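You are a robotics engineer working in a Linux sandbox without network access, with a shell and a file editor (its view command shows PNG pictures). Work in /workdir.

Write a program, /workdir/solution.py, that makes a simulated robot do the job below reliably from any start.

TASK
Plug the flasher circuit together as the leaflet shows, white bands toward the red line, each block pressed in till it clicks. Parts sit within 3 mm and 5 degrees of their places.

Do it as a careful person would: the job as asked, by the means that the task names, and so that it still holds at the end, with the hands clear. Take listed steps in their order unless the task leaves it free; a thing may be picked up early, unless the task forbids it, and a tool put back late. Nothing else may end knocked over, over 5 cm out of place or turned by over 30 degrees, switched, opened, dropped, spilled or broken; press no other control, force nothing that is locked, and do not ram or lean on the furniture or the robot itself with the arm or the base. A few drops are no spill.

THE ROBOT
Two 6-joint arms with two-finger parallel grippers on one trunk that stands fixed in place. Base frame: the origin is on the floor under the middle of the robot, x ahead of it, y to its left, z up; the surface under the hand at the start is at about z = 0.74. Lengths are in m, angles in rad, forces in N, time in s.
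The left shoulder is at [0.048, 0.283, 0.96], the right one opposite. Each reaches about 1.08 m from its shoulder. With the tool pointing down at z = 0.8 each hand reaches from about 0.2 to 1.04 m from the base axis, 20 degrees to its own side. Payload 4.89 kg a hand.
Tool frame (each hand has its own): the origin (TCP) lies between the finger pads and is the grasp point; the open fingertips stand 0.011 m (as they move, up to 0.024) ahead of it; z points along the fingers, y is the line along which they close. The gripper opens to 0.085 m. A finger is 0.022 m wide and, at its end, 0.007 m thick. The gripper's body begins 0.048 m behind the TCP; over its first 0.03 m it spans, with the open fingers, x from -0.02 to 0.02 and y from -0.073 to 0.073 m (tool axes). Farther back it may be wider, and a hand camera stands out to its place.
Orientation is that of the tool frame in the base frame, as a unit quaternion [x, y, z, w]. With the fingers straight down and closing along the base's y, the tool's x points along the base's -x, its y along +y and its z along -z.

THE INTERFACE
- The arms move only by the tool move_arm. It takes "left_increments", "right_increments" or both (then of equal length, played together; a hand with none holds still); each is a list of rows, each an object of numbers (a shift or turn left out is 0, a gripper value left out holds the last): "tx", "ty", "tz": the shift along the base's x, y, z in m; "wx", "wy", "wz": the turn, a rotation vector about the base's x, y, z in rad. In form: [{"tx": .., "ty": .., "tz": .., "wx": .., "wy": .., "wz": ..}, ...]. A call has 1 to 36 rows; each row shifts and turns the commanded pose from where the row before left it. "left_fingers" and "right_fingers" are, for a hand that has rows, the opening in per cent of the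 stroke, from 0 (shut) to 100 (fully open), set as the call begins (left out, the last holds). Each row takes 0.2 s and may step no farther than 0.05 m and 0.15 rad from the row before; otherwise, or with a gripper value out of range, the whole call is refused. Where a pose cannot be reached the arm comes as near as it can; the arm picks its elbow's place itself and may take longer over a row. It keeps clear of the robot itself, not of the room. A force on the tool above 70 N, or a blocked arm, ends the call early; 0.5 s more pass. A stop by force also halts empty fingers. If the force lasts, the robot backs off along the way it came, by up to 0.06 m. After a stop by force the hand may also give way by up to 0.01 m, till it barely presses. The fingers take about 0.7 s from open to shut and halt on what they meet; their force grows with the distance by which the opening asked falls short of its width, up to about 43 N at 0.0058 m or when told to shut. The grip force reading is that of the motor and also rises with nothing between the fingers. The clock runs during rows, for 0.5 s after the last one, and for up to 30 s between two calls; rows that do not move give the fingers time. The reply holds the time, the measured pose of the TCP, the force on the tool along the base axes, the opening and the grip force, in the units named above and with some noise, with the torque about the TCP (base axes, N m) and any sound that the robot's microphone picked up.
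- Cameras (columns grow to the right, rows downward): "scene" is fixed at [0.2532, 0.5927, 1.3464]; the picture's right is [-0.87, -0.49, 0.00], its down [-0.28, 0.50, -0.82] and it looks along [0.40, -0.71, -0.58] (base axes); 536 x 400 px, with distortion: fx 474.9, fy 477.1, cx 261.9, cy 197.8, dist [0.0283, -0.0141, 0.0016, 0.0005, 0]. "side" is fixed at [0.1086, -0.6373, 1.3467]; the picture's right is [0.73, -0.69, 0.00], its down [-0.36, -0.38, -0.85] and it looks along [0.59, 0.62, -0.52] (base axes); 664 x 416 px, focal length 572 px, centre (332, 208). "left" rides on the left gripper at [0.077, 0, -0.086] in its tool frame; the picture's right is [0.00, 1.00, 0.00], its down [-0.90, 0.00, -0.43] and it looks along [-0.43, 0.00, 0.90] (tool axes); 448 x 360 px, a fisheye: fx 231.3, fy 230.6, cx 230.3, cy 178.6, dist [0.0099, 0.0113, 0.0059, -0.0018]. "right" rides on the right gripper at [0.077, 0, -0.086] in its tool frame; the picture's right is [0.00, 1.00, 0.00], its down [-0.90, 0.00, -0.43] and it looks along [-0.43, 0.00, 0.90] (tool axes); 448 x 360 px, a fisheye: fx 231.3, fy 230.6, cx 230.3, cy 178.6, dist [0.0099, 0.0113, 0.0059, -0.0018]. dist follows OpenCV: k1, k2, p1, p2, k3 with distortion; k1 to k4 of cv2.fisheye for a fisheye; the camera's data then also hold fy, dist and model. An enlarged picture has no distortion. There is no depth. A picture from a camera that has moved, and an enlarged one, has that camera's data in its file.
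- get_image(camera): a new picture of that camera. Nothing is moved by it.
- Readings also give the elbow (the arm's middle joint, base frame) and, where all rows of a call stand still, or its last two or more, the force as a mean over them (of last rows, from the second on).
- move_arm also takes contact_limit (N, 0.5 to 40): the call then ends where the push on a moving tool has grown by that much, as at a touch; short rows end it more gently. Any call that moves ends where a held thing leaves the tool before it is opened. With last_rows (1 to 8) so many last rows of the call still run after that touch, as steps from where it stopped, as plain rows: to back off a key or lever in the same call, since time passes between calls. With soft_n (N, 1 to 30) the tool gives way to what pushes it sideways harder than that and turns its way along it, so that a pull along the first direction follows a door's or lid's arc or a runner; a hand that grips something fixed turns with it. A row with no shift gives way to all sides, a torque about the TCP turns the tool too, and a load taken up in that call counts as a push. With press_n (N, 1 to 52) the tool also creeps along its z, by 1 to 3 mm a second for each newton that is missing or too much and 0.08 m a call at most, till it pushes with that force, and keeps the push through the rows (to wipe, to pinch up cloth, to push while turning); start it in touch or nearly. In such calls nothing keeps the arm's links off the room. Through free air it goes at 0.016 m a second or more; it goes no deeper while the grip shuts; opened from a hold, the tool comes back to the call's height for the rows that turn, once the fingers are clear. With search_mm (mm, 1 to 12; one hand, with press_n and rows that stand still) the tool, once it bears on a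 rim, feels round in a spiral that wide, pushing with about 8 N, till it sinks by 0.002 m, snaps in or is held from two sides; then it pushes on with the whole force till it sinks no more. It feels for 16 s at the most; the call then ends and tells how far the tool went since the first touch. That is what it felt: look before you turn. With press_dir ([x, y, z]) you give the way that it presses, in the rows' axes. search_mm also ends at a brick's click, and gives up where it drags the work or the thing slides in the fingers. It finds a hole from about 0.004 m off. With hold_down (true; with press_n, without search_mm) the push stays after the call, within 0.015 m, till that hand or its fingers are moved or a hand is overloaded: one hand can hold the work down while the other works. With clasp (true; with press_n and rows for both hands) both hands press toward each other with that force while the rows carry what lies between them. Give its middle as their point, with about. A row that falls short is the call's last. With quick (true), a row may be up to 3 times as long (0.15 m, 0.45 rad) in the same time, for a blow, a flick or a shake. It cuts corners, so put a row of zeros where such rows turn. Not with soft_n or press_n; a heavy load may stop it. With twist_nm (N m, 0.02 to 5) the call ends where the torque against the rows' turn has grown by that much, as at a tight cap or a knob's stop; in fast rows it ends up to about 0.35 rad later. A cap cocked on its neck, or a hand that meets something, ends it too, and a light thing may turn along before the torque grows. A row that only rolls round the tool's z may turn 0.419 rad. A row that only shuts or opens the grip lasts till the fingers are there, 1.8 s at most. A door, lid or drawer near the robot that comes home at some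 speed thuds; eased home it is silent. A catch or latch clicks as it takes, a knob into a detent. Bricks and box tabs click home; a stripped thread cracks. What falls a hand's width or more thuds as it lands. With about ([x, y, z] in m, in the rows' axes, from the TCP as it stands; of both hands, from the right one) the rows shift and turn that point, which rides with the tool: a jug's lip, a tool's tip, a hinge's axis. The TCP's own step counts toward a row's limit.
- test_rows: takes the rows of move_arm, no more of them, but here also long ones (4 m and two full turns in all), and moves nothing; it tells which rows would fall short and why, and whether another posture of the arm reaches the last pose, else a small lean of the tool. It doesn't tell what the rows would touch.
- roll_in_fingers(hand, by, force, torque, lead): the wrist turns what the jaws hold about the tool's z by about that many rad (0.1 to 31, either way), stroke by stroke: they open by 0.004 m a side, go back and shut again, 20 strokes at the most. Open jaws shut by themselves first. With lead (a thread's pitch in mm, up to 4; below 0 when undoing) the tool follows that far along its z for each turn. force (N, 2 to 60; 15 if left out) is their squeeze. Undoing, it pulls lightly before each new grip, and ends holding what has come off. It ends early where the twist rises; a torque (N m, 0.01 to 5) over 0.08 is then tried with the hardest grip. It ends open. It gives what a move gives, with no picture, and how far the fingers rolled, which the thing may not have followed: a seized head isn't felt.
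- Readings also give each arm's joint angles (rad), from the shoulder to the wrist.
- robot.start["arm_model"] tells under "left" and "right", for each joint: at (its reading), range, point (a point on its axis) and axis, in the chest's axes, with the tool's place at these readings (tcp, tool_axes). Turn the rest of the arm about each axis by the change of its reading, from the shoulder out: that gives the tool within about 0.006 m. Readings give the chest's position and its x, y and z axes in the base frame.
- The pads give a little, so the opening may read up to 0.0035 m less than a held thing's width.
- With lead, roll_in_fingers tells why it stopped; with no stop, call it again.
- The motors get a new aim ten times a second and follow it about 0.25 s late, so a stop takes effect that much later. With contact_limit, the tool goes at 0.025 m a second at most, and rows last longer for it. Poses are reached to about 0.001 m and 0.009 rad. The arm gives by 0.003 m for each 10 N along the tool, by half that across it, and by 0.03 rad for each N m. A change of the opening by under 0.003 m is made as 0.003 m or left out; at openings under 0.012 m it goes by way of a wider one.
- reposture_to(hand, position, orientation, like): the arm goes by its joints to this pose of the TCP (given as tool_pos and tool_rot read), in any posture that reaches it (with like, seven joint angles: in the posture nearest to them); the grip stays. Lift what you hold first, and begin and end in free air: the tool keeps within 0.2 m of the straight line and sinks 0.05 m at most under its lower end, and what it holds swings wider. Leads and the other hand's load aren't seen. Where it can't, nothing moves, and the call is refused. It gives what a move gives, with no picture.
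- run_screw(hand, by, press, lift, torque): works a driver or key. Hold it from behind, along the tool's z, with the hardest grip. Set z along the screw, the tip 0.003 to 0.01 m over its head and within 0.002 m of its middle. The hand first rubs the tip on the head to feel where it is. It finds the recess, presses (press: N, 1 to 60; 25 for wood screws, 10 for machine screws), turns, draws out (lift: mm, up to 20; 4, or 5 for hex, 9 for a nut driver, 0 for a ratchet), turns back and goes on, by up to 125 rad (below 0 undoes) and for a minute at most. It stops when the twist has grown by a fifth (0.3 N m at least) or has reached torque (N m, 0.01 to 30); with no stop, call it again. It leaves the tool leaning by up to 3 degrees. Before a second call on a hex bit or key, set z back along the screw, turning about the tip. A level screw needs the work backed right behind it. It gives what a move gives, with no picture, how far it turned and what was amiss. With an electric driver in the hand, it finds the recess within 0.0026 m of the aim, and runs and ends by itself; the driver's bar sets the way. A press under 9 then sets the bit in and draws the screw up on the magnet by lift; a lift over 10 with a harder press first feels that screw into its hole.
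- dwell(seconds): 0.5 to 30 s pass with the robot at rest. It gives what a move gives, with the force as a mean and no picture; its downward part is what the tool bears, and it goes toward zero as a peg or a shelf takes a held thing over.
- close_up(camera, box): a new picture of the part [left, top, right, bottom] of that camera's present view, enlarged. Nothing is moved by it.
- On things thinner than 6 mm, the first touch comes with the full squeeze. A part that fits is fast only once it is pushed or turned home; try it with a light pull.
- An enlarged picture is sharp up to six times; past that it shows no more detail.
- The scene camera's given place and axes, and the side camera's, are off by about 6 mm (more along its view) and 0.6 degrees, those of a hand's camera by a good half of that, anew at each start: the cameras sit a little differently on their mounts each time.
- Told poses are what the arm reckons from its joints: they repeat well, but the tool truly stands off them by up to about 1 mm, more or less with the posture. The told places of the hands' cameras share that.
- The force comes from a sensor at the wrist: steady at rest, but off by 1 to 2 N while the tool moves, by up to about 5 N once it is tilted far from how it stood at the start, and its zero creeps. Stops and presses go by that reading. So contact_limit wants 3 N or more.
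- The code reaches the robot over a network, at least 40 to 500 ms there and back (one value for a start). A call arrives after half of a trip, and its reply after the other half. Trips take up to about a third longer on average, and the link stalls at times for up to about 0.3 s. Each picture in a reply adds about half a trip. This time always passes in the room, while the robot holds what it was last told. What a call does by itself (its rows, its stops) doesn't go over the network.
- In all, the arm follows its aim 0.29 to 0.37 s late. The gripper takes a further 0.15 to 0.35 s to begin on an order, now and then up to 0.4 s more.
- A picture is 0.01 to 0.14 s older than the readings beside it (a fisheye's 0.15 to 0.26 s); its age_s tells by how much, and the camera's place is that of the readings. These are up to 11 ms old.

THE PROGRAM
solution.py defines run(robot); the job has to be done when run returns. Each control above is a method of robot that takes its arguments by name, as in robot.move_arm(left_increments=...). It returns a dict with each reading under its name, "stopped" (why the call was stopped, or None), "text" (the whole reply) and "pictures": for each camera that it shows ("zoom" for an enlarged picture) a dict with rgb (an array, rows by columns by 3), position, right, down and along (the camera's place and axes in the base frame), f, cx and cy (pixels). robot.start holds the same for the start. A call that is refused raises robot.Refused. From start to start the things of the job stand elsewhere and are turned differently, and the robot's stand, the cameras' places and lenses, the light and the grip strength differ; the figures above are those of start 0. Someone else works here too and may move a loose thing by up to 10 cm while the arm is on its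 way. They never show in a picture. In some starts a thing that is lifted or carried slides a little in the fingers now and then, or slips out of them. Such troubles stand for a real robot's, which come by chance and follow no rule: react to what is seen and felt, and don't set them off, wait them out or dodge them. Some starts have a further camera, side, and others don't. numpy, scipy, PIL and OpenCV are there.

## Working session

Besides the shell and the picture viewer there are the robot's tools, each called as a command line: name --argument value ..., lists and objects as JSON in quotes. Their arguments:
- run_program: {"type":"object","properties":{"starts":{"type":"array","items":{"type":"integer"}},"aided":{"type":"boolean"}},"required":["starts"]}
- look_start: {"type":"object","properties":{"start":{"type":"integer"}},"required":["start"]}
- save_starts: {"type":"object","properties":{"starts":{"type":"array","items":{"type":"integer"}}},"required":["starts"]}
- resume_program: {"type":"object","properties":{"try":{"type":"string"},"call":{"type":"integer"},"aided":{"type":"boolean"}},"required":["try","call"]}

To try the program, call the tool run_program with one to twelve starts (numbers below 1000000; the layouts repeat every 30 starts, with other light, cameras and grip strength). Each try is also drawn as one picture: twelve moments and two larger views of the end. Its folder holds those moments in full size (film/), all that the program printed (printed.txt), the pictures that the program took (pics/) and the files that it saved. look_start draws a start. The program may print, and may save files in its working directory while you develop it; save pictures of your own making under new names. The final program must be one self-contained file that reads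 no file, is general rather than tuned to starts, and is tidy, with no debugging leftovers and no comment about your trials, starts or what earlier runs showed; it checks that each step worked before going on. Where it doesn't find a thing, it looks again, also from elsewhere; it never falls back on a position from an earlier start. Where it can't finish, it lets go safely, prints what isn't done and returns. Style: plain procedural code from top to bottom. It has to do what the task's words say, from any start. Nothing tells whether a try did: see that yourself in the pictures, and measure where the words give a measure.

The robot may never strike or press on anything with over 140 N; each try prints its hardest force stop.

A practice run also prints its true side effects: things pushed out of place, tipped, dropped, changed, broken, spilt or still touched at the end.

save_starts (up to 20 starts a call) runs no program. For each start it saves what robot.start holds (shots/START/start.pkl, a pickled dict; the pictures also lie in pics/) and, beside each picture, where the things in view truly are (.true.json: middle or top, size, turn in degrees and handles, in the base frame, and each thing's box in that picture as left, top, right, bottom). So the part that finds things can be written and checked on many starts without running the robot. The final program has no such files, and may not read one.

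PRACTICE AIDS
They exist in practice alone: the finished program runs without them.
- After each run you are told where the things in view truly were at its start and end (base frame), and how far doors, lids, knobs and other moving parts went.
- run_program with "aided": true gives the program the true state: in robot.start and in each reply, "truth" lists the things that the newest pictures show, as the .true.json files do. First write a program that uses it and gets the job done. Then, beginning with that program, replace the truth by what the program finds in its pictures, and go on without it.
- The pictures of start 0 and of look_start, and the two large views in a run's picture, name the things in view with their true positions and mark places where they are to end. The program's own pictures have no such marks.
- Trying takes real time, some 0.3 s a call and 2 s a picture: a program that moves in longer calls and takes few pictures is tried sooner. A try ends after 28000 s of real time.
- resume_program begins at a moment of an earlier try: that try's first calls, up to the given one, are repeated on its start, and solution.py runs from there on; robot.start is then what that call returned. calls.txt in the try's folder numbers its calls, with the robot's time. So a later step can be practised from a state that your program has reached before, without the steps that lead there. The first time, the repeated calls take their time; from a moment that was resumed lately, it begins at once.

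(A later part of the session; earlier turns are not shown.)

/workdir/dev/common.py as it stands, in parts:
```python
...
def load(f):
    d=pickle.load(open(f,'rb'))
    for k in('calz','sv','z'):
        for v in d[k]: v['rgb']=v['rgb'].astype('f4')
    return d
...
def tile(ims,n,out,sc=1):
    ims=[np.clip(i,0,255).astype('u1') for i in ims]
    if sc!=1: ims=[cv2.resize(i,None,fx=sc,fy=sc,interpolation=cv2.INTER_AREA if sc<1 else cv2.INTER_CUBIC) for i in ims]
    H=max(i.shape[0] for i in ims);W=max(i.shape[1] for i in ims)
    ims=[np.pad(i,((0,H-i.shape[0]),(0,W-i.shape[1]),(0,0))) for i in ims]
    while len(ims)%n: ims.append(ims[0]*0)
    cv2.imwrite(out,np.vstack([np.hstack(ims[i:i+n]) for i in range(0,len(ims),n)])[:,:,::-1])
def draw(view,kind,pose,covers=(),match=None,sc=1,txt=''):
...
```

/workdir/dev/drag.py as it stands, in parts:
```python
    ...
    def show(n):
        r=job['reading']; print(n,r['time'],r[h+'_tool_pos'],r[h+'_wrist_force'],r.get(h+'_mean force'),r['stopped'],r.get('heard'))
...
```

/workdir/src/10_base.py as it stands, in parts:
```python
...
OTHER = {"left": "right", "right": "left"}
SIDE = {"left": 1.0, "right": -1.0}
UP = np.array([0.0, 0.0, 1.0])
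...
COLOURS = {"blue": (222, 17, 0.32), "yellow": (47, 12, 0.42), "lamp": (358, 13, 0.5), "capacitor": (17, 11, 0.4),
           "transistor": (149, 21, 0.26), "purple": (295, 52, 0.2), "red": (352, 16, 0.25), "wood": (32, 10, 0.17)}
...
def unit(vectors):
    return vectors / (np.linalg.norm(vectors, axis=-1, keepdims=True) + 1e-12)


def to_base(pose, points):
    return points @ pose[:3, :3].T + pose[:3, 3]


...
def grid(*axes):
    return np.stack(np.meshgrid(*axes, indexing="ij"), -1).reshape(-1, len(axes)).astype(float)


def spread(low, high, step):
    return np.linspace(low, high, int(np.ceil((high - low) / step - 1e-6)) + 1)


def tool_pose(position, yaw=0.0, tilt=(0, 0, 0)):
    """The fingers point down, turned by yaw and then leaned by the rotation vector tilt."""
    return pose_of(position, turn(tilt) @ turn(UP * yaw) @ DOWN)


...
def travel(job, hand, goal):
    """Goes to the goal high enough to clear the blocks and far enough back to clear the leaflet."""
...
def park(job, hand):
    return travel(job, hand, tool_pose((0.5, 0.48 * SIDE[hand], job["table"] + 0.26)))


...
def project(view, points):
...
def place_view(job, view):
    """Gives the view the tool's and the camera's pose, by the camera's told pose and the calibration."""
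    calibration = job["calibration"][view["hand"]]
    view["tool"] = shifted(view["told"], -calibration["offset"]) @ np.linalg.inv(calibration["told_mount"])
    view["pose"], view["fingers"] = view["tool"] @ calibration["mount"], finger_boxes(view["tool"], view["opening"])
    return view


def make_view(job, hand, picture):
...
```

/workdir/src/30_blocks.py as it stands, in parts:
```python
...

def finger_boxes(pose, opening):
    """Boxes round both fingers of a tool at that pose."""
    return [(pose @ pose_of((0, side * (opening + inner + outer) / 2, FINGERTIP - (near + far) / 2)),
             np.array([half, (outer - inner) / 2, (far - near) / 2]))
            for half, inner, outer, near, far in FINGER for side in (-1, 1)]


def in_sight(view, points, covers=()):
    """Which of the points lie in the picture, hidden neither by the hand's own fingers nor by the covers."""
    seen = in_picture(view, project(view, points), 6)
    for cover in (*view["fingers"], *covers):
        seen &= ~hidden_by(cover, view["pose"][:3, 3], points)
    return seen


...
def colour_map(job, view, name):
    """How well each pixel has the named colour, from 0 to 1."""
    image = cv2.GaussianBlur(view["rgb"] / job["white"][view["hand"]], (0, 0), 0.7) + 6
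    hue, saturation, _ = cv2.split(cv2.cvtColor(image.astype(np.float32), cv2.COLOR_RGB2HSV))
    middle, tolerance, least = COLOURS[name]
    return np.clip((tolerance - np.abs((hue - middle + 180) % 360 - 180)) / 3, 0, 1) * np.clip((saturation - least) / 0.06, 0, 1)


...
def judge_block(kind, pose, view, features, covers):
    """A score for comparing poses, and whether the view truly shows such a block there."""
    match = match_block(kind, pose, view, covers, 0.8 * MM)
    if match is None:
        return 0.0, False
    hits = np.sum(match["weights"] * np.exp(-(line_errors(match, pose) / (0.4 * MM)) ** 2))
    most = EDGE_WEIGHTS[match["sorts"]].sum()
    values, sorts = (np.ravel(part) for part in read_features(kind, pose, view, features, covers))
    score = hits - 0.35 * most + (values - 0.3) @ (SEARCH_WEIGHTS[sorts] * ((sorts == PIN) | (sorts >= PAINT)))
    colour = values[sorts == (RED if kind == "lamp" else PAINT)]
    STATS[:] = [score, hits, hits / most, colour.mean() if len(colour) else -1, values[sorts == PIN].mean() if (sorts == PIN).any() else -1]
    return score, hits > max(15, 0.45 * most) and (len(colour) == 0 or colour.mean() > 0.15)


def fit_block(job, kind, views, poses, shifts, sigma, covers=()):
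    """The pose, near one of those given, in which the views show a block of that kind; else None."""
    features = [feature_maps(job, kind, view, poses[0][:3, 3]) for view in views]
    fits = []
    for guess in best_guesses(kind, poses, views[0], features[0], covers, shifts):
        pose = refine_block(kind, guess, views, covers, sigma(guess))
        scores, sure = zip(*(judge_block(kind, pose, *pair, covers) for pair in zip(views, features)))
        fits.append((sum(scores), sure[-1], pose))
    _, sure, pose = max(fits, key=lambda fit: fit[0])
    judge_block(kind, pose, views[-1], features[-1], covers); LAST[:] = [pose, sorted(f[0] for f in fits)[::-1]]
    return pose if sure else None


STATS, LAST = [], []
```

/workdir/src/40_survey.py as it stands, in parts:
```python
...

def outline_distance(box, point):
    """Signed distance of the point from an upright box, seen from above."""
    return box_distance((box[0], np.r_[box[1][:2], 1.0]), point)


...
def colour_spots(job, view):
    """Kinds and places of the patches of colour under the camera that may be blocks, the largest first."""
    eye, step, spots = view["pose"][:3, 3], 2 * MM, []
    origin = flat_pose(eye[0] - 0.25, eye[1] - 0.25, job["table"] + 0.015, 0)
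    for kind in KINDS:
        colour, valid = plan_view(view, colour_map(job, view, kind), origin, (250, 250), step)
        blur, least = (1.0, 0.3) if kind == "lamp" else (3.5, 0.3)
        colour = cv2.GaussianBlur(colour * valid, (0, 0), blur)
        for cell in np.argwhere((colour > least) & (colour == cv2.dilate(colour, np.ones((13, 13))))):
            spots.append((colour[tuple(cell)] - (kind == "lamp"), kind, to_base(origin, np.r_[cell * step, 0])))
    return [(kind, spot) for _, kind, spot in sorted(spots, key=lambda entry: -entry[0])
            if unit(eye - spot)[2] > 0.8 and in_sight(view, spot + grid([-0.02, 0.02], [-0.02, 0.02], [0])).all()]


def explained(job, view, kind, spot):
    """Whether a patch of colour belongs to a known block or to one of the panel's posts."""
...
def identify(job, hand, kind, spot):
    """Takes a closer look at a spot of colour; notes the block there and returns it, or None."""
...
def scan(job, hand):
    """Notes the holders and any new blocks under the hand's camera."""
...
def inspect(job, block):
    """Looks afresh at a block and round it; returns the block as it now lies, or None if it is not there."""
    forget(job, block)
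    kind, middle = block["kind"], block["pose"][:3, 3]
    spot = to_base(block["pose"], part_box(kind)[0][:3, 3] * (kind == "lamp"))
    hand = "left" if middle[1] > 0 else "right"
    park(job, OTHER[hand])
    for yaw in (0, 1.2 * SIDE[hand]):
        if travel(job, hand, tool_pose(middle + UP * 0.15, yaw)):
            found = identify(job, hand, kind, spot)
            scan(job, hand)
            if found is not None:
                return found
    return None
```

```bash
cd /workdir && ls runs/011_start0 runs/011_start0/pics | head -40; grep -v "identify.*NO" runs/011_start0/printed.txt | cut -c1-190 | head -120
```

```text
runs/011_start0:
calls.txt
film
film.png
log.pkl
pics
printed.txt
solution.py

runs/011_start0/pics:
000_left.json
000_left.png
000_right.json
000_right.png
000_scene.json
000_scene.png
000_side.json
000_side.png
001_left.json
001_left.png
002_right.json
002_right.png
007_left.json
007_left.png
009_zoom.json
009_zoom.png
012_zoom.json
012_zoom.png
014_zoom.json
014_zoom.png
017_zoom.json
017_zoom.png
019_zoom.json
019_zoom.png
022_zoom.json
022_zoom.png
026_zoom.json
026_zoom.png
028_zoom.json
028_zoom.png
[6 7] find_panel True [674.0, 19.0, 764.0]
[18 29] calibrate left True [673.9, 20.8, 764.0] -90.26
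[31 56] calibrate right True [674.1, 20.7, 764.5] -90.04
[35 65]  fit#0 identify blue left ok [50.16, 38.48, 0.7, 1.0, 0.71] [50.0, 25.0] [526.0, 74.0, 749.0] up [0.0, -1.0, -0.0]
[36 65]  fit#1 identify transistor left ok [93.55, 54.89, 0.73, 1.0, 0.91] [94.0, 47.0] [508.0, 196.0, 749.0] up [0.0, -1.0, 0.0]
[37 65]  fit#2 identify lamp left ok [87.7, 44.92, 0.5, 1.0, 0.96] [88.0, 24.0] [503.0, -40.0, 749.0] up [-0.0, -1.0, -0.0]
[40 72]  fit#3 identify capacitor left ok [63.32, 50.78, 0.74, 0.97, 0.75] [63.0, 38.0] [747.0, 201.0, 749.0] up [0.0, -1.0, 0.0]
[41 72]  fit#4 identify purple left ok [44.45, 50.45, 0.65, 0.96, -1.0] [44.0, 44.0] [681.0, 250.0, 769.0] up [0.0, 0.0, 1.0]
[44 78]  fit#5 identify yellow left ok [82.12, 57.56, 0.83, 0.89, 0.92] [82.0, 59.0] [813.0, 224.0, 749.0] up [0.0, -1.0, -0.0]
[55 97]  fit#7 identify yellow right ok [21.88, 32.84, 0.62, 1.0, -1.0] [22.0, 22.0] [592.0, -148.0, 770.0] up [0.0, 0.0, 1.0]
[56 97]  fit#8 identify blue right ok [76.56, 57.37, 0.85, 0.82, 0.89] [77.0, 49.0] [532.0, -218.0, 749.0] up [-0.0, -1.0, -0.0]
[59 103]  fit#9 identify purple right ok [48.68, 51.74, 0.71, 0.99, -1.0] [49.0, 48.0] [612.0, -282.0, 769.0] up [0.0, -0.0, 1.0]
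[62 108]  fit#10 identify capacitor right ok [95.38, 51.5, 0.72, 0.96, 0.81] [95.0, 60.0] [765.0, -246.0, 749.0] up [0.0, -1.0, 0.0]
[63 108]  fit#11 identify lamp right ok [88.1, 41.59, 0.58, 1.0, 0.93] [88.0, 37.0] [764.0, -158.0, 749.0] up [-0.0, -1.0, 0.0]
[68 116]  fit#12 identify transistor right ok [93.32, 54.46, 0.69, 1.0, 0.93] [93.0, 44.0] [656.0, -365.0, 749.0] up [0.0, -1.0, 0.0]
[70 122] survey ['blue', 'blue', 'capacitor', 'capacitor', 'lamp', 'lamp', 'purple', 'purple', 'transistor', 'transistor', 'yellow', 'yellow'] 2
[73 128]  fit#13 identify blue left ok [65.09, 42.75, 0.76, 0.88, 0.9] [65.0, 31.0] [526.0, 74.0, 749.0] up [-0.0, -1.0, 0.0]
[74 128] GRASP ('blue', 'left', 'ends', [0.0, 0.0, 18.5], 44.0)
[78 135]  fit#14 pick_up blue left ok [69.28, 45.1, 0.8, 0.93, 0.91] [142.0, 72.0] d [-0.0, 1.0, 0.5] [0.2, 0.3, 0.1]
[83 145] pick_up True [0.0319, 0.0851] [[0.1, 0.8, -0.3], [-0.3, -0.5, -0.4]]
[87 152]  fit#15 measure_held blue left ok [47.27, 41.16, 0.76, 0.38, 0.89] [47.0, 47.0] hold [-1.1, 1.2, 19.2] [0.0, 3.2, 0.0]
[92 162]  fit#16 hand_over blue right ok [30.85, 39.11, 0.92, 0.74, -1.0] [31.0] d [1.1, -1.9, -0.9] [0.0, 0.0, 0.0]
[97 171] hand_over True [0.0456, 0.0179] [[-0.1, 1.8, -0.6], [0.5, -0.6, -0.9]]
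[102 182]  fit#17 measure_held blue right ok [46.1, 44.42, 0.79, 0.97, -1.0] [46.0, 40.0] hold [-1.2, 0.5, 18.5] [0.1, -0.2, -0.2]
[103 182]  panel True 215 [673.5, 20.1, 764.3] -90.05
[105 184]  fit#18 measure_held blue right ok [49.69, 47.73, 0.85, 0.98, -1.0] [50.0, 34.0] hold [-1.1, 0.5, 18.4] [0.2, 0.8, -0.4]
[106 184]  panel True 185 [673.5, 20.0, 764.3] -90.09
[106 184] line_up True [0.0456, 0.0179] [[0.0, 0.3, 0.0], [-0.5, -0.2, -0.5]]
[108 187]   move right {'press_n': 22.0} [0.7328, -0.01, 0.7939] [-3.8, -2.4, 20.8] 0.0179 heard snap None
[108 190] PRESS True [0.7, 0.7, -0.7]
[110 194] PLUG True ['R3']
[113 199]  fit#19 identify blue right ok [57.64, 40.69, 0.81, 1.0, 0.91] [58.0, 27.0] [532.0, -218.0, 749.0] up [-0.0, -1.0, -0.0]
[115 199] GRASP ('blue', 'right', 'ends', [0.0, 0.0, 18.5], 44.0)
[119 208]  fit#21 pick_up blue right ok [53.37, 42.6, 0.84, 1.0, 0.72] [15.0, -19.0] d [-1.4, 0.6, -0.2] [-0.2, 0.2, 0.2]
[124 218] pick_up False [0.0456, 0.0437] [[0.0, 0.4, 0.2], [-0.8, 0.0, -0.3]]
[129 222]  fit#23 identify blue right ok [57.94, 43.06, 0.82, 1.0, 0.84] [58.0, 29.0] [493.0, -292.0, 749.0] up [-0.0, -1.0, 0.0]
[190 348]  fit#81 identify blue right ok [56.8, 40.83, 0.81, 1.0, 0.88] [57.0, 17.0] [493.0, -292.0, 749.0] up [-0.0, -1.0, -0.0]
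[196 348] GRASP ('blue', 'right', 'ends', [0.0, 0.0, 18.5], 44.0)
[200 363]  fit#87 pick_up blue right ok [57.87, 42.4, 0.84, 1.0, 0.86] [123.0, 69.0] d [-0.0, 0.6, -0.2] [-0.5, 0.1, 0.3]
[205 373] pick_up True [0.0456, 0.0319] [[-0.5, 0.3, -0.1], [-0.1, -0.1, 0.4]]
[209 380]  fit#88 measure_held blue right ok [51.74, 44.17, 0.93, 1.0, 0.6] [52.0, 41.0] hold [-1.3, 0.4, 19.5] [0.1, 0.9, -0.1]
[214 389]  fit#89 hand_over blue left ok [35.2, 44.86, 0.95, 0.76, -1.0] [35.0] d [0.1, -0.9, -0.5] [-0.1, -0.0, 0.1]
[219 398] hand_over True [0.0179, 0.0456] [[-0.6, 1.8, -0.2], [0.3, -0.4, -0.7]]
[224 408]  fit#90 measure_held blue left ok [50.17, 49.25, 0.86, 0.96, -1.0] [50.0, 29.0] hold [-0.1, 0.3, 18.0] [0.1, -1.2, -0.1]
[225 408]  panel True 215 [673.3, 20.2, 763.8] -90.35
[227 411]  fit#91 measure_held blue left ok [48.98, 47.12, 0.82, 0.99, -1.0] [49.0, 37.0] hold [0.0, 0.4, 17.7] [0.1, 1.6, -0.2]
[228 411]  panel True 209 [673.2, 20.2, 763.7] -90.34
[230 413]  fit#92 measure_held blue left ok [50.35, 48.37, 0.84, 0.99, -1.0] [50.0, 36.0] hold [-0.0, 0.4, 17.8] [0.1, 0.9, -0.3]
[231 413]  panel True 211 [673.5, 20.1, 763.7] -90.33
[231 413] line_up True [0.0179, 0.0456] [[-0.3, 0.2, 0.4], [-0.5, 0.8, 0.5]]
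[233 416]   move left {'press_n': 22.0} [0.7337, 0.05, 0.793] [-2.9, 4.6, 20.8] 0.0179 heard snap None
[233 419] PRESS True [0.4, 0.7, -0.4]
[235 422] PLUG True ['R3', 'R2']
[239 432]  fit#93 identify yellow right ok [35.86, 45.24, 0.93, 1.0, -1.0] [36.0, 36.0] [591.0, -147.0, 769.0] up [-0.0, -0.0, 1.0]
[240 432] GRASP ('yellow', 'right', 'top', [0.0, 0.0, 17.5], 30.0)
[244 439]  fit#94 pick_up yellow right ok [36.82, 46.2, 0.95, 1.0, -1.0] [88.0, 73.0] d [-0.4, 0.2, -1.2] [-179.7, 0.0, -0.6]
[244 439] pick_up False [0.0296, 0.0296] [[-0.4, -0.1, 0.2], [0.1, -0.4, 0.1]]
[247 443]  fit#95 identify yellow right ok [36.15, 45.53, 0.94, 1.0, -1.0] [36.0, 36.0] [592.0, -147.0, 769.0] up [0.0, 0.0, 1.0]
[248 443] GRASP ('yellow', 'right', 'top', [0.0, 0.0, 17.5], 30.0)
[252 451]  fit#96 pick_up yellow right ok [37.0, 46.38, 0.96, 1.0, -1.0] [102.0, 90.0] d [0.4, -0.2, -1.0] [179.6, 0.2, -0.4]
[252 451] pick_up False [0.0296, 0.0296] [[-0.4, 0.2, 0.4], [0.0, 0.1, 0.3]]
[255 455]  fit#97 identify yellow right ok [36.38, 45.76, 0.95, 1.0, -1.0] [36.0, 36.0] [592.0, -147.0, 769.0] up [0.0, -0.0, 1.0]
[256 455] GRASP ('yellow', 'right', 'top', [0.0, 0.0, 17.5], 30.0)
[260 463]  fit#98 pick_up yellow right ok [36.79, 46.17, 0.95, 1.0, -1.0] [100.0, 87.0] d [-0.3, 0.1, -0.8] [-179.8, -0.1, -0.4]
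[260 463] pick_up False [0.0296, 0.0296] [[-0.3, 0.0, 0.1], [-0.2, -0.5, 0.5]]
[263 467]  fit#99 identify yellow right ok [36.73, 46.11, 0.95, 1.0, -1.0] [37.0, 37.0] [592.0, -147.0, 769.0] up [-0.0, 0.0, 1.0]
[264 467] GRASP ('yellow', 'right', 'top', [0.0, 0.0, 17.5], 30.0)
[268 475]  fit#100 pick_up yellow right ok [37.81, 47.19, 0.98, 1.0, -1.0] [108.0, 94.0] d [0.3, -0.2, -0.7] [179.5, 0.1, -0.5]
[268 475] pick_up False [0.0296, 0.0296] [[-0.6, 0.2, 0.4], [0.4, -0.1, 0.4]]
[271 479]  fit#101 identify yellow right ok [36.2, 45.58, 0.94, 1.0, -1.0] [36.0, 36.0] [592.0, -147.0, 769.0] up [-0.0, -0.0, 1.0]
[272 479] GRASP ('yellow', 'right', 'top', [0.0, 0.0, 17.5], 30.0)
[276 488]  fit#102 pick_up yellow right ok [37.02, 46.4, 0.96, 1.0, -1.0] [103.0, 90.0] d [-0.2, 0.1, -0.5] [-179.6, 0.1, -0.4]
[276 488] pick_up False [0.0296, 0.0296] [[-0.5, -0.1, 0.3], [0.2, 0.6, 0.9]]
[279 492]  fit#103 identify yellow right ok [36.28, 45.66, 0.94, 1.0, -1.0] [36.0, 36.0] [592.0, -147.0, 769.0] up [0.0, -0.0, 1.0]
[280 492] GRASP ('yellow', 'right', 'top', [0.0, 0.0, 17.5], 30.0)
[284 500]  fit#104 pick_up yellow right ok [37.7, 47.08, 0.97, 1.0, -1.0] [104.0, 92.0] d [-0.4, 0.3, -1.6] [-179.4, -0.1, -0.8]
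[284 500] pick_up False [0.0296, 0.0296] [[-0.1, 0.5, 0.2], [-0.2, 0.1, 0.1]]
[287 504]  fit#105 identify yellow right ok [36.42, 45.8, 0.95, 1.0, -1.0] [36.0, 36.0] [592.0, -147.0, 769.0] up [-0.0, -0.0, 1.0]
[288 504] GRASP ('yellow', 'right', 'top', [0.0, 0.0, 17.5], 30.0)
[292 512]  fit#106 pick_up yellow right ok [35.95, 45.33, 0.94, 1.0, -1.0] [102.0, 91.0] d [-0.2, 0.1, -0.7] [-179.5, -0.2, -0.5]
[292 512] pick_up False [0.0296, 0.0296] [[-0.6, 0.4, 0.3], [0.0, 0.2, 0.3]]
[295 516]  fit#107 identify yellow right ok [36.2, 45.58, 0.94, 1.0, -1.0] [36.0, 36.0] [592.0, -147.0, 769.0] up [0.0, -0.0, 1.0]
[296 516] GRASP ('yellow', 'right', 'top', [0.0, 0.0, 17.5], 30.0)
[300 524]  fit#108 pick_up yellow right ok [37.51, 46.89, 0.97, 1.0, -1.0] [106.0, 93.0] d [-0.3, 0.2, -0.9] [-179.5, -0.1, -0.6]
[300 524] pick_up False [0.0296, 0.0296] [[-0.4, 0.2, 0.1], [0.2, -0.3, 1.0]]
[303 529]  fit#109 identify lamp right ok [74.99, 39.12, 0.57, 1.0, 0.93] [75.0, 30.0] [764.0, -158.0, 749.0] up [0.0, -1.0, 0.0]
[304 529] GRASP ('lamp', 'right', 'ends', [0.0, 0.0, 18.5], 44.0)
[308 536]  fit#110 pick_up lamp right ok [77.17, 40.47, 0.59, 1.0, 0.96] [159.0, 67.0] d [-0.0, 1.4, 0.6] [-0.1, 0.5, -0.3]
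[313 546] pick_up True [0.0296, 0.0319] [[-0.6, 0.1, 0.2], [-0.4, -0.6, 1.1]]
[317 554]  fit#111 measure_held lamp right ok [73.43, 52.61, 0.79, -1.0, 0.71] [73.0, 51.0] hold [-1.2, -0.1, 18.8] [0.0, 2.4, -0.1]
[322 563]  fit#112 hand_over lamp left ok [75.67, 60.65, 0.79, 1.0, -1.0] [76.0] d [-0.4, -1.1, -0.7] [0.1, 0.0, -0.1]
[327 572] hand_over True [0.0179, 0.0456] [[-0.5, 1.7, 0.0], [0.2, -1.9, -0.3]]
[332 582]  fit#113 measure_held lamp left ok [86.06, 54.65, 0.72, 0.97, -1.0] [86.0, 71.0] hold [0.5, 0.1, 18.1] [-0.1, -4.4, 0.0]
[333 582]  panel True 226 [673.1, 20.0, 763.9] -90.32
[335 586]  fit#114 measure_held lamp left ok [90.59, 61.94, 0.81, 0.92, -1.0] [91.0, 51.0] hold [-0.2, 0.2, 18.8] [-0.1, 1.2, -0.0]
[336 586]  panel True 231 [673.1, 20.1, 763.8] -90.34
[338 588]  fit#115 measure_held lamp left ok [88.59, 62.56, 0.82, 0.93, 0.44] [89.0, 58.0] hold [-0.3, 0.2, 18.9] [-0.2, 2.5, -0.0]
[339 588]  panel True 220 [673.1, 19.9, 763.9] -90.35
[339 588] line_up True [0.0179, 0.0456] [[-0.3, 0.1, -0.2], [0.1, -0.5, 0.6]]
[341 592]   move left {'press_n': 22.0} [0.6875, 0.1105, 0.7942] [-5.6, 2.5, 22.5] 0.0179 heard snap None
[341 594] PRESS True [1.0, 0.8, -0.6]
[343 598] PLUG True ['R3', 'R2', 'D1']
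[347 608]  fit#116 identify lamp right ok [97.2, 51.83, 0.8, 1.0, 0.93] [97.0, 36.0] [503.0, -40.0, 749.0] up [0.0, -1.0, 0.0]
[353 608] GRASP ('lamp', 'right', 'ends', [0.0, 0.0, 18.5], 44.0)
[357 622]  fit#122 pick_up lamp right ok [100.29, 54.16, 0.84, 1.0, 0.92] [201.0, 57.0] d [-0.1, 1.2, -0.5] [-0.0, 0.1, -0.0]
[362 632] pick_up True [0.0296, 0.0319] [[-0.2, -0.1, 0.3], [0.5, 0.2, -0.6]]
[366 640]  fit#123 measure_held lamp right ok [118.96, 78.54, 0.9, 1.0, 0.59] [119.0, 77.0] hold [-0.8, 0.4, 19.0] [0.1, 0.3, -0.2]
[371 649]  fit#124 hand_over lamp left ok [79.34, 62.6, 0.89, 1.0, -1.0] [79.0] d [0.1, -1.3, -0.5] [-0.1, 0.0, 0.1]
[376 658] hand_over True [0.0179, 0.0456] [[-1.1, 1.4, -0.1], [0.8, -0.7, -0.8]]
[381 668]  fit#125 measure_held lamp left ok [91.36, 62.09, 0.82, 0.94, -1.0] [91.0, 64.0] hold [-0.2, 0.3, 17.1] [0.1, 1.8, -0.1]
[382 668]  panel True 200 [673.4, 19.9, 763.9] -90.33
[384 671]  fit#126 measure_held lamp left ok [91.69, 61.15, 0.81, 0.99, -1.0] [92.0, 55.0] hold [-0.2, 0.3, 17.1] [0.1, 0.6, -0.2]
[385 671]  panel True 179 [673.2, 20.1, 763.7] -90.35
[385 671] line_up True [0.0179, 0.0456] [[-0.4, 0.2, 0.1], [-0.2, -0.8, 0.5]]
[387 674]   move left {'press_n': 22.0} [0.687, -0.0698, 0.7928] [-2.7, 5.2, 21.9] 0.0179 heard snap None
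[387 677] PRESS True [0.7, 0.6, -0.1]
[389 681] PLUG True ['R3', 'R2', 'D1', 'D2']
[393 691]  fit#127 identify capacitor right ok [81.65, 47.53, 0.84, 1.0, 0.95] [82.0, 30.0] [765.0, -246.0, 749.0] up [-0.0, -1.0, 0.0]
[394 691] GRASP ('capacitor', 'right', 'ends', [0.0, 0.0, 18.5], 44.0)
[398 698]  fit#128 pick_up capacitor right ok [76.55, 42.09, 0.74, 1.0, 0.95] [151.0, 59.0] d [0.5, -0.0, 0.1] [0.5, -0.1, -0.1]
```

View /workdir/start0/pics/000_scene.png

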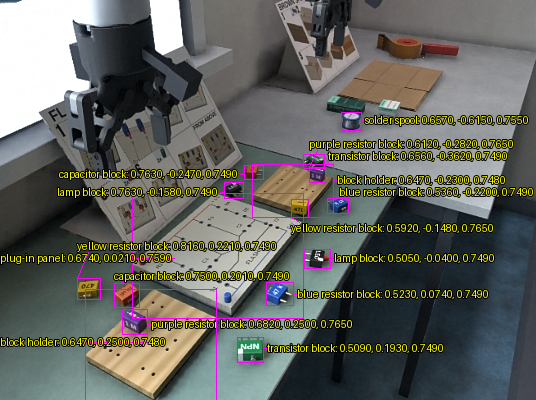

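```bash
cd /workdir && grep -v "identify.*NO" runs/011_start0/printed.txt | cut -c1-190 | tail -n +121; cat > dev/show.py <<'P'
import sys; exec(open('/workdir/dev/common.py').read())
L=pickle.load(open(sys.argv[1]+'/log.pkl','rb'))
ims=[]
for i in map(int,sys.argv[4:]):
    f=L['fits'][i]; v=dict(f['views'][0]); v['rgb']=v['rgb'].astype('f4')
    ims.append(draw(v,f['kind'],f['pose'],f['covers'],txt='#%d %s %s'%(i,f['who'],f['ok'])))
tile(ims,int(sys.argv[2]),'/workdir/v/show.png',float(sys.argv[3]))
P
python3 dev/show.py runs/011_start0 3 1 17 113 114 132 133 134
```

```text
[403 708] pick_up True [0.0296, 0.0319] [[0.0, 0.3, 0.2], [0.7, -0.8, 0.5]]
[407 715]  fit#129 measure_held capacitor right ok [65.81, 47.84, 0.79, 0.96, 0.76] [66.0, 56.0] hold [-0.1, 0.2, 19.4] [0.0, -0.9, -0.0]
[412 724]  fit#130 hand_over capacitor left ok [27.19, 43.29, 0.82, 0.81, -1.0] [27.0] d [-0.3, -0.1, -0.7] [-0.0, -0.0, 0.1]
[417 733] hand_over True [0.0179, 0.0456] [[0.0, 1.4, -0.4], [1.0, -0.6, -0.3]]
[422 745]  fit#131 measure_held capacitor left ok [43.44, 45.34, 0.79, 0.9, -1.0] [43.0, 31.0] hold [-0.6, 0.2, 18.1] [0.1, -5.9, -0.1]
[423 745]  panel True 203 [673.7, 19.7, 763.9] -90.39
[425 748]  fit#132 measure_held capacitor left ok [43.5, 44.86, 0.78, 0.89, -1.0] [44.0, 27.0] hold [-0.6, 0.2, 18.4] [0.1, -7.3, -0.1]
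[426 748]  panel True 185 [673.6, 19.7, 764.0] -90.4
[426 748] line_up True [0.0179, 0.0456] [[0.0, 0.0, -0.4], [-0.1, 0.0, 0.5]]
[427 748]   move left {'contact_limit': 8.0} [0.6544, 0.0785, 0.8062] [-0.1, 1.0, 1.7] 0.0179 heard None stopped in row 1 (left hand): the force on the tool changed by as much as was asked; 
[427 750] PRESS False [0.1, -0.5, 11.8]
[430 753]  fit#133 measure_held capacitor left ok [40.04, 42.64, 0.81, 0.9, -1.0] [40.0, 27.0] hold [-1.1, 0.3, 18.4] [0.1, -0.2, -0.2]
[431 753]  panel True 190 [673.8, 19.9, 763.9] -90.38
[433 761]  fit#134 measure_held capacitor left ok [70.12, 47.33, 0.9, 0.93, -1.0] [70.0, 56.0] hold [-1.4, 0.4, 18.7] [0.2, 1.3, -0.3]
[434 761]  panel True 138 [672.8, 21.0, 763.6] -90.37
[436 764]  fit#135 measure_held capacitor left ok [68.26, 46.08, 0.88, 0.92, -1.0] [68.0, 58.0] hold [-1.3, 0.3, 18.7] [0.3, -1.0, -0.4]
[437 764]  panel True 122 [672.7, 20.9, 763.6] -90.45
[439 766]  fit#136 measure_held capacitor left ok [72.68, 49.61, 0.93, 0.96, -1.0] [73.0, 59.0] hold [-1.3, 0.4, 18.9] [0.3, -2.8, -0.5]
[440 766]  panel True 125 [672.9, 20.8, 763.7] -90.42
[442 774]  fit#137 measure_held capacitor left ok [46.18, 48.7, 0.85, 0.87, -1.0] [46.0, 32.0] hold [-1.1, 0.4, 18.7] [0.4, -5.4, -0.6]
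[443 774]  panel True 184 [673.7, 19.9, 764.0] -90.38
[445 777]  fit#138 measure_held capacitor left ok [46.59, 48.16, 0.84, 0.87, -1.0] [47.0, 27.0] hold [-0.9, 0.4, 18.6] [0.5, -7.1, -0.7]
[446 777]  panel True 184 [673.9, 19.9, 763.9] -90.38
[446 777] line_up False [0.0179, 0.0456] [[0.5, 0.6, 0.0], [0.5, -0.3, 0.6]]
[446 777] PLUG False ['R3', 'R2', 'D1', 'D2']
real 1541.7423179149628
Traceback (most recent call last):
  File "solution.py", line 1317, in run
    try: _run(_Robot(robot))
         ~~~~^^^^^^^^^^^^^^^
  File "solution.py", line 1264, in run
    try_one_block(job, kind, empty)
    ~~~~~~~~~~~~~^^^^^^^^^^^^^^^^^^
  File "solution.py", line 1251, in try_one_block
    assert plug_in(job, hand, kind, hold, sockets)
           ~~~~~~~^^^^^^^^^^^^^^^^^^^^^^^^^^^^^^^^
AssertionError
```

View /workdir/v/show.png

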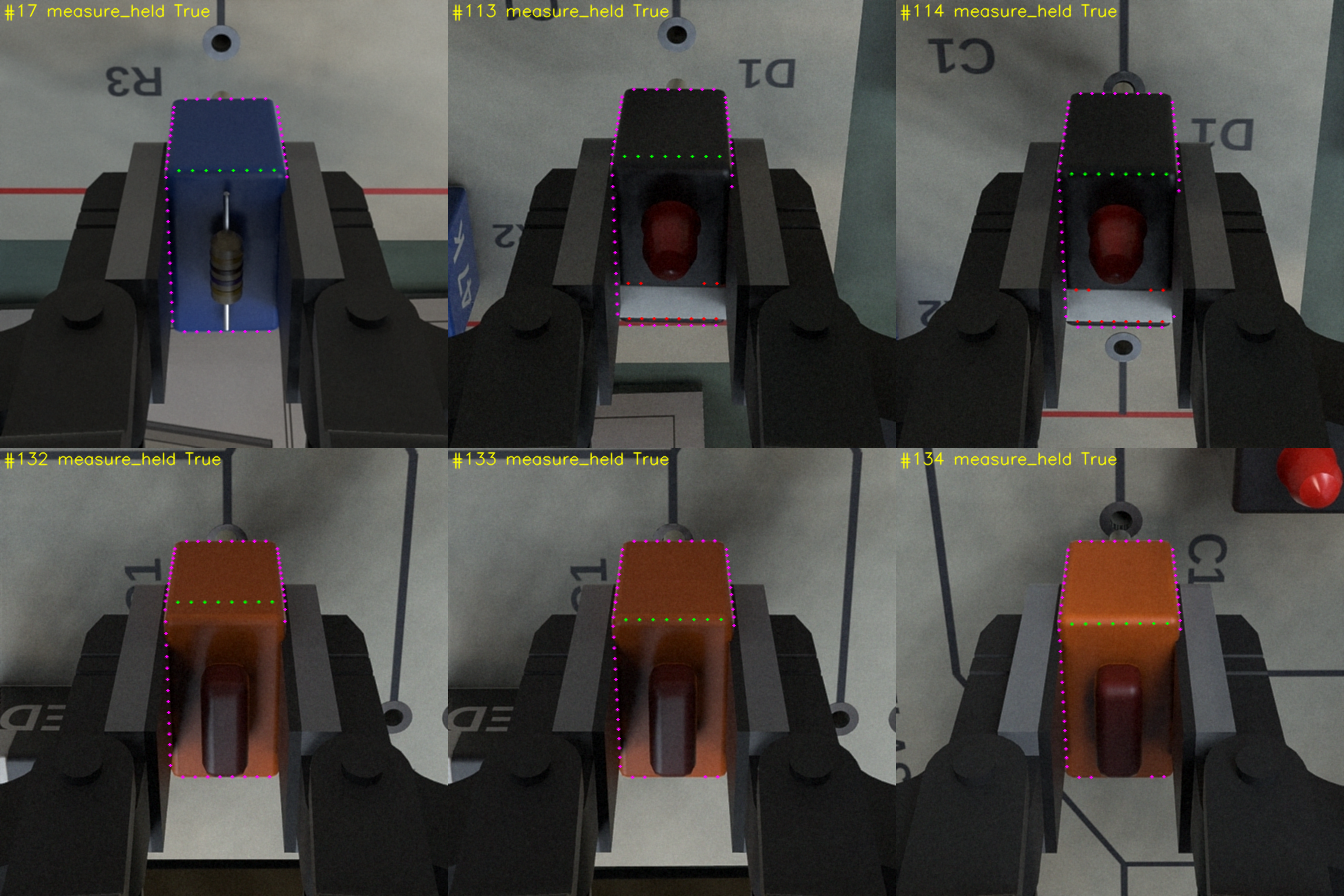

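```bash
cd /workdir && python3 - <<'P'
import re
def sub(f,a,b):
    s=open(f).read(); assert s.count(a)==1,(f,a,s.count(a)); open(f,'w').write(s.replace(a,b))
sub('src/30_blocks.py',"return score, hits > max(15, 0.45 * most) and (len(colour) == 0 or colour.mean() > 0.15)","return score, score > 12 and hits > max(15, 0.45 * most) and (len(colour) == 0 or colour.mean() > 0.15)")
sub('src/30_blocks.py',"fits.append((sum(scores), sure[-1], pose))","fits.append((sum(scores), sure[0], pose))")
sub('src/30_blocks.py',"judge_block(kind, pose, views[-1], features[-1], covers); LAST","judge_block(kind, pose, views[0], features[0], covers); LAST")
sub('src/30_blocks.py','"""The pose, near one of those given, in which the views show a block of that kind; else None."""','"""The pose, near one of those given, that suits the views best, if the first shows such a block; else None."""')
sub('src/30_blocks.py','''def finger_boxes(pose, opening):''','''def box_points(boxes, step):
    return np.concatenate([to_base(pose, grid(*(spread(-h, h, step) for h in half))) for pose, half in boxes])


def finger_boxes(pose, opening):''')
sub('src/40_survey.py','''        blur, least = (1.0, 0.3) if kind == "lamp" else (3.5, 0.3)
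        colour = cv2.GaussianBlur(colour * valid, (0, 0), blur)
        for cell in np.argwhere((colour > least) & (colour == cv2.dilate(colour, np.ones((13, 13))))):
            spots.append((colour[tuple(cell)] - (kind == "lamp"), kind, to_base(origin, np.r_[cell * step, 0])))
''','''        patch, around = (cv2.GaussianBlur(colour * valid, (0, 0), blur) for blur in (1.0 if kind == "lamp" else 3.5, 14))
        for cell in np.argwhere((patch > 0.3) & (patch > 2.2 * around) & (patch == cv2.dilate(patch, np.ones((13, 13))))):
            spots.append((patch[tuple(cell)] - (kind == "lamp"), kind, to_base(origin, np.r_[cell * step, 0])))
''')
sub('src/40_survey.py','''def outline_distance(box, point):''','''def loose(job, kind):
    return [block for block in job["blocks"] if block["kind"] == kind]


def outline_distance(box, point):''')
sub('src/40_survey.py','''    hand = "left" if middle[1] > 0 else "right"
    park(job, OTHER[hand])
    for yaw in (0, 1.2 * SIDE[hand]):
        if travel(job, hand, tool_pose(middle + UP * 0.15, yaw)):
            found = identify(job, hand, kind, spot)
            scan(job, hand)
            if found is not None:
                return found
''','''    hand, others = "left" if middle[1] > 0 else "right", len(loose(job, kind))
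    park(job, OTHER[hand])
    for yaw in (0, 1.2 * SIDE[hand]):
        if travel(job, hand, tool_pose(middle + UP * 0.15, yaw)):
            found = identify(job, hand, kind, spot)
            scan(job, hand)
            if found is not None or len(loose(job, kind)) > others:
                return found
''')
P
cat > dev/t13.py <<'P'
exec(open('/workdir/dev/common.py').read())
run=sys.argv[1]
L=pickle.load(open(run+'/log.pkl','rb')); job=L['job']; job['blocks']=[]
for f in sorted(glob.glob(run+'/pics/*_left.json')+glob.glob(run+'/pics/*_right.json')):
    p=json.load(open(f)); p['rgb']=cv2.imread(f[:-5]+'.png')[:,:,::-1]; hand=f.split('_')[-1][:-5]
    if p['position'][2]<0.95 or p['position'][2]>1.1: continue
    v=make_view(job,hand,p)
    sp=colour_spots(job,v)
    print(os.path.basename(f),[(k[:3],int(s[0]*1e3),int(s[1]*1e3)) for k,s in sp])
P
python3 dev/t13.py runs/011_start0 | cut -c1-220; cat dev/t11.py
```

```text
042_left.json [('blu', 524, 74), ('tra', 510, 190), ('blu', 586, 138), ('lam', 486, -45)]
049_left.json [('cap', 745, 198), ('pur', 679, 254), ('blu', 579, 138), ('lam', 773, 138)]
054_left.json [('cap', 746, 199), ('pur', 682, 255), ('yel', 802, 213), ('lam', 766, 137), ('lam', 870, 63)]
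059_left.json [('cap', 745, 203), ('yel', 807, 225), ('pur', 683, 245)]
061_left.json [('cap', 744, 202), ('pur', 680, 244), ('lam', 730, 200)]
064_left.json [('tra', 523, 201), ('tra', 491, 199)]
068_right.json [('blu', 524, 63), ('yel', 590, -154), ('blu', 536, -206), ('lam', 488, -52)]
073_right.json [('pur', 613, -291), ('yel', 595, -151)]
076_right.json [('cap', 763, -243), ('lam', 779, -157)]
081_right.json [('cap', 764, -247), ('lam', 778, -163)]
084_right.json [('yel', 589, -142), ('cap', 759, -250), ('pur', 615, -280), ('pur', 601, -280), ('tra', 655, -358)]
087_right.json [('yel', 593, -143), ('pur', 609, -279), ('tra', 641, -355), ('blu', 541, -217)]
092_left.json [('blu', 525, 72), ('tra', 495, 184), ('lam', 487, -45)]
139_right.json [('blu', 531, -219), ('blu', 427, -333), ('lam', 489, -53)]
155_right.json [('blu', 494, -288), ('blu', 430, -332), ('lam', 488, -54)]
161_right.json [('blu', 433, -297), ('yel', 591, -149), ('blu', 497, -277)]
227_right.json [('blu', 493, -292), ('blu', 433, -132), ('blu', 433, -196), ('blu', 431, -332), ('blu', 433, -286), ('blu', 433, -240)]
280_right.json [('pur', 614, -288), ('yel', 590, -150), ('lam', 488, -52)]
288_right.json [('pur', 614, -289), ('yel', 590, -151), ('lam', 488, -51)]
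297_right.json [('pur', 614, -289), ('yel', 590, -151), ('lam', 488, -53)]
305_right.json [('pur', 614, -289), ('yel', 590, -151), ('lam', 488, -53)]
314_right.json [('pur', 615, -289), ('yel', 591, -151), ('lam', 489, -51)]
322_right.json [('pur', 614, -289), ('yel', 590, -151), ('lam', 488, -53)]
330_right.json [('pur', 615, -289), ('yel', 591, -151), ('lam', 489, -51)]
339_right.json [('pur', 614, -289), ('yel', 590, -151), ('lam', 488, -51)]
347_right.json [('cap', 765, -245), ('blu', 737, 2), ('lam', 779, -159)]
394_right.json [('blu', 429, -128), ('blu', 437, -100), ('blu', 437, 37), ('lam', 487, -48)]
442_right.json [('cap', 761, -247)]
exec(open('dev/common.py').read())
J=all_jobs(); pickle.dump(J,open('/tmp/J.pkl','wb'))
for s,(job,d) in J.items():
    job['holders']=[]; job['blocks']=[]
    H=[t for t in d['truth'] if t['name']=='block holder']; B=[t for t in d['truth'] if t['name'].endswith('block')]
    seen=np.zeros(len(B),int); false=[]; he=[]
    for v in d['sv']:
        job['holders']=[]; track_holders(job,v)
        for h in job['holders']:
            t=min(H,key=lambda t:np.linalg.norm(h[:2,3]-t['centre'][:2])); he.append(((h[:2,3]-t['centre'][:2])*1e3).round(1).tolist()+[round(np.degrees(wrap(2*(yaw_of(h)-np.radians(t['yaw'])))/2),1)])
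        for k,p in colour_spots(job,v):
            if explained(job,v,k,p): continue
            dd=[np.linalg.norm(p[:2]-t['centre'][:2])+(0 if t['name'].startswith(k) else .0 if k=='lamp' and t['name'].startswith('cap') else 1) for t in B]
            i=np.argmin(dd)
            if dd[i]<0.03: seen[i]+=B[i]['name'].startswith(k)
            else: false.append((k[:3],*(p[:2]-job['panel'][:2,3]).round(2).tolist()))
    print(s,seen,len(false),false); print('   ',he)
```

```bash
cd /workdir && cat > dev/t14.py <<'P'
exec(open('/workdir/dev/common.py').read())
run=sys.argv[1]
L=pickle.load(open(run+'/log.pkl','rb')); job=L['job']; job['blocks']=[]
ims=[]
for n in sys.argv[2:]:
    f=run+'/pics/'+n+'.json'
    p=json.load(open(f)); p['rgb']=cv2.imread(f[:-5]+'.png')[:,:,::-1]; hand=f.split('_')[-1][:-5]
    v=make_view(job,hand,p)
    ims+=[v['rgb'],np.dstack([colour_map(job,v,'blue')*255]*3)]
    image = cv2.GaussianBlur(v["rgb"] / job["white"][hand], (0, 0), 0.7) + 6
    hsv=cv2.cvtColor(image.astype('f4'),cv2.COLOR_RGB2HSV); print(hsv[20:120:20,200])
tile(ims,2,'v/a.png')
P
python3 dev/t14.py runs/011_start0 227_right 394_right; python3 dev/t11.py 2>&1 | grep -v "^ " | cut -c1-250
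```

```text
[[209.7429   0.3379  96.3073]
 [206.9661   0.2948  75.8758]
 [205.8259   0.2863  72.3536]
 [209.0006   0.3461  63.4483]
 [217.0826   0.1279  66.2127]]
[[212.3134   0.3135 100.6633]
 [211.9778   0.2944  93.3953]
 [211.6373   0.27    91.7082]
 [208.2695   0.3077  71.4369]
 [184.8053   0.1574 171.0417]]
left [0.6742 0.0208 0.764 ] 0.161026805293667 [ 80.4268   1.4494 -86.3975] [-1.5127  0.0811 -1.0994] [0.9985 1.0212 0.9798]
right [0.674  0.0207 0.7644] 0.12546460635539766 [ 73.2355   0.0015 -84.9044] [ 1.4776 -0.6498  0.6751] [1.0117 1.0188 0.9681]
left [0.7668 0.0602 0.764 ] 0.11410314923501948 [ 80.2908  -0.4624 -83.6927] [-0.5662  0.9053 -1.1651] [0.9594 1.0316 1.0083]
right [0.7671 0.0603 0.7642] 0.15223581336589503 [ 78.1506  -1.6896 -80.1247] [ 0.5423 -1.3883  0.5612] [0.9941 1.0341 0.972 ]
Traceback (most recent call last):
KeyError: 'plugged'
```

View /workdir/v/a.png

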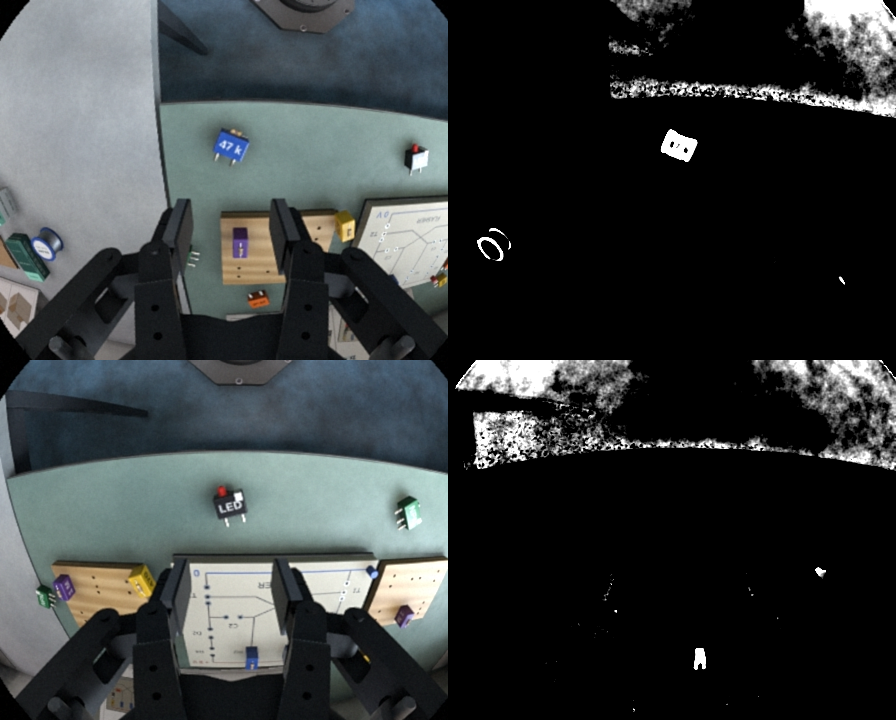

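```bash
cd /workdir && cat > dev/t11.py <<'P'
exec(open('dev/common.py').read())
J=pickle.load(open('/tmp/J.pkl','rb'))
for sat in map(float,sys.argv[1:]):
  COLOURS['blue']=(222,17,sat)
  for s,(job,d) in J.items():
    job['holders']=[]; job['blocks']=[]; job['plugged']={}
    B=[t for t in d['truth'] if t['name'].endswith('block')]; B.sort(key=lambda t:t['name'])
    seen=np.zeros(len(B),int); false=[]
    for v in d['sv']:
        place_view(job,v)
        for k,p in colour_spots(job,v):
            if explained(job,v,k,p): continue
            dd=[np.linalg.norm(p[:2]-t['centre'][:2])+(0 if t['name'].startswith(k) else .0 if k=='lamp' and t['name'].startswith('cap') else 1) for t in B]
            i=np.argmin(dd)
            if dd[i]<0.03: seen[i]+=B[i]['name'].startswith(k)
            else: false.append((k[:3],*(p[:2]-job['panel'][:2,3]).round(2).tolist()))
    print(sat,s,seen,len(false),false)
print([t['name'][:3] for t in B])
P
python3 dev/t11.py 0.32 0.42 0.5 | cut -c1-200
```

```text
0.32 3 [2 2 0 2 1 2 4 2 1 2 0 2] 2 [('lam', 0.19, 0.19), ('lam', 0.18, 0.15)]
0.32 4 [1 2 2 2 1 2 2 3 2 2 2 2] 0 []
0.32 9 [2 2 2 1 1 3 2 4 1 1 2 0] 2 [('lam', 0.19, 0.15), ('lam', 0.18, 0.05)]
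0.32 12 [2 2 2 1 2 1 3 3 1 1 1 1] 1 [('yel', -0.02, 0.54)]
0.32 19 [2 2 1 1 2 2 2 4 1 2 3 2] 2 [('yel', -0.03, 0.53), ('lam', 0.2, 0.12)]
0.32 22 [2 2 2 2 1 1 4 1 1 2 1 1] 1 [('lam', 0.2, 0.14)]
0.32 28 [2 2 1 1 3 1 2 3 2 2 1 3] 2 [('blu', -0.19, -0.3), ('yel', 0.03, 0.54)]
0.32 11 [2 1 2 2 1 1 4 1 2 1 1 1] 0 []
0.32 0 [2 2 3 2 0 2 3 4 3 2 2 2] 0 []
0.32 14 [2 1 2 1 2 2 4 4 1 3 1 1] 0 []
0.42 3 [2 1 0 2 1 2 4 2 1 2 0 2] 2 [('lam', 0.19, 0.19), ('lam', 0.18, 0.15)]
0.42 4 [1 1 2 2 1 2 2 3 2 2 2 2] 0 []
0.42 9 [2 1 2 1 1 3 2 4 1 1 2 0] 2 [('lam', 0.19, 0.15), ('lam', 0.18, 0.05)]
0.42 12 [1 1 2 1 2 1 3 3 1 1 1 1] 1 [('yel', -0.02, 0.54)]
0.42 19 [1 2 1 1 2 2 2 4 1 2 3 2] 2 [('yel', -0.03, 0.53), ('lam', 0.2, 0.12)]
0.42 22 [1 2 2 2 1 1 4 1 1 2 1 1] 1 [('lam', 0.2, 0.14)]
0.42 28 [2 1 1 1 3 1 2 3 2 2 1 3] 1 [('yel', 0.03, 0.54)]
0.42 11 [2 1 2 2 1 1 4 1 2 1 1 1] 0 []
0.42 0 [2 2 3 2 0 2 3 4 3 2 2 2] 0 []
0.42 14 [2 1 2 1 2 2 4 4 1 3 1 1] 0 []
0.5 3 [2 1 0 2 1 2 4 2 1 2 0 2] 2 [('lam', 0.19, 0.19), ('lam', 0.18, 0.15)]
0.5 4 [1 0 2 2 1 2 2 3 2 2 2 2] 0 []
0.5 9 [2 1 2 1 1 3 2 4 1 1 2 0] 2 [('lam', 0.19, 0.15), ('lam', 0.18, 0.05)]
0.5 12 [1 1 2 1 2 1 3 3 1 1 1 1] 1 [('yel', -0.02, 0.54)]
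0.5 19 [1 2 1 1 2 2 2 4 1 2 3 2] 2 [('yel', -0.03, 0.53), ('lam', 0.2, 0.12)]
0.5 22 [1 2 2 2 1 1 4 1 1 2 1 1] 1 [('lam', 0.2, 0.14)]
0.5 28 [2 1 1 1 3 1 2 3 2 2 1 3] 1 [('yel', 0.03, 0.54)]
0.5 11 [2 1 2 2 1 1 4 1 2 1 1 1] 0 []
0.5 0 [2 0 3 2 0 2 3 4 3 2 2 2] 0 []
0.5 14 [2 1 2 1 2 2 4 4 1 3 1 1] 0 []
['blu', 'blu', 'cap', 'cap', 'lam', 'lam', 'pur', 'pur', 'tra', 'tra', 'yel', 'yel']
```

```bash
cd /workdir && cat > dev/t15.py <<'P'
exec(open('dev/common.py').read())
J=pickle.load(open('/tmp/J.pkl','rb'))
ims=[]
for s,idx in((3,2),(3,10),(9,11),(0,4),(4,1),(22,0),(12,0),(0,1)):
    job,d=J[s]
    B=[t for t in d['truth'] if t['name'].endswith('block')]; B.sort(key=lambda t:t['name']); t=B[idx]; c=np.array(t['centre'])
    vs=[place_view(job,v) for v in d['sv']]
    vs.sort(key=lambda v:-unit(v['pose'][:3,3]-c)[2])
    print(s,t['name'],c,job['panel'][:2,3],[round(unit(v['pose'][:3,3]-c)[2],2) for v in vs[:3]],[bool(in_sight(v,c+grid([-0.02, 0.02], [-0.02, 0.02], [0])).all()) for v in vs[:3]])
    for v in vs[:3]:
        u=project(v,c); k=t['name'].split()[0]
        ims.append(cv2.getRectSubPix(v['rgb'],(70,70),tuple(map(float,u)))); ims.append(np.dstack([cv2.getRectSubPix(colour_map(job,v,k).astype('f4'),(70,70),tuple(map(float,u)))*255]*3))
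tile(ims,6,'v/a.png',2)
P
python3 dev/t15.py
```

```text
3 capacitor block [ 0.488 -0.011  0.749] [ 0.6906 -0.088 ] [np.float64(0.94), np.float64(0.78), np.float64(0.77)] [False, True, False]
3 yellow resistor block [0.501 0.131 0.749] [ 0.6906 -0.088 ] [np.float64(0.91), np.float64(0.88), np.float64(0.76)] [False, False, False]
9 yellow resistor block [ 0.763 -0.363  0.749] [ 0.6818 -0.0482] [np.float64(0.96), np.float64(0.8), np.float64(0.79)] [True, True, True]
0 lamp block [ 0.505 -0.04   0.749] [0.674  0.0207] [np.float64(0.93), np.float64(0.81), np.float64(0.79)] [False, False, True]
4 blue resistor block [ 0.509 -0.314  0.749] [ 0.6416 -0.0402] [np.float64(0.97), np.float64(0.87), np.float64(0.86)] [True, True, False]
22 blue resistor block [0.761 0.147 0.749] [ 0.675 -0.033] [np.float64(0.95), np.float64(0.84), np.float64(0.79)] [True, True, True]
12 blue resistor block [0.621 0.48  0.749] [0.6675 0.0595] [np.float64(0.94), np.float64(0.93), np.float64(0.67)] [True, True, False]
0 blue resistor block [ 0.536 -0.22   0.749] [0.674  0.0207] [np.float64(0.94), np.float64(0.93), np.float64(0.84)] [True, True, False]
```

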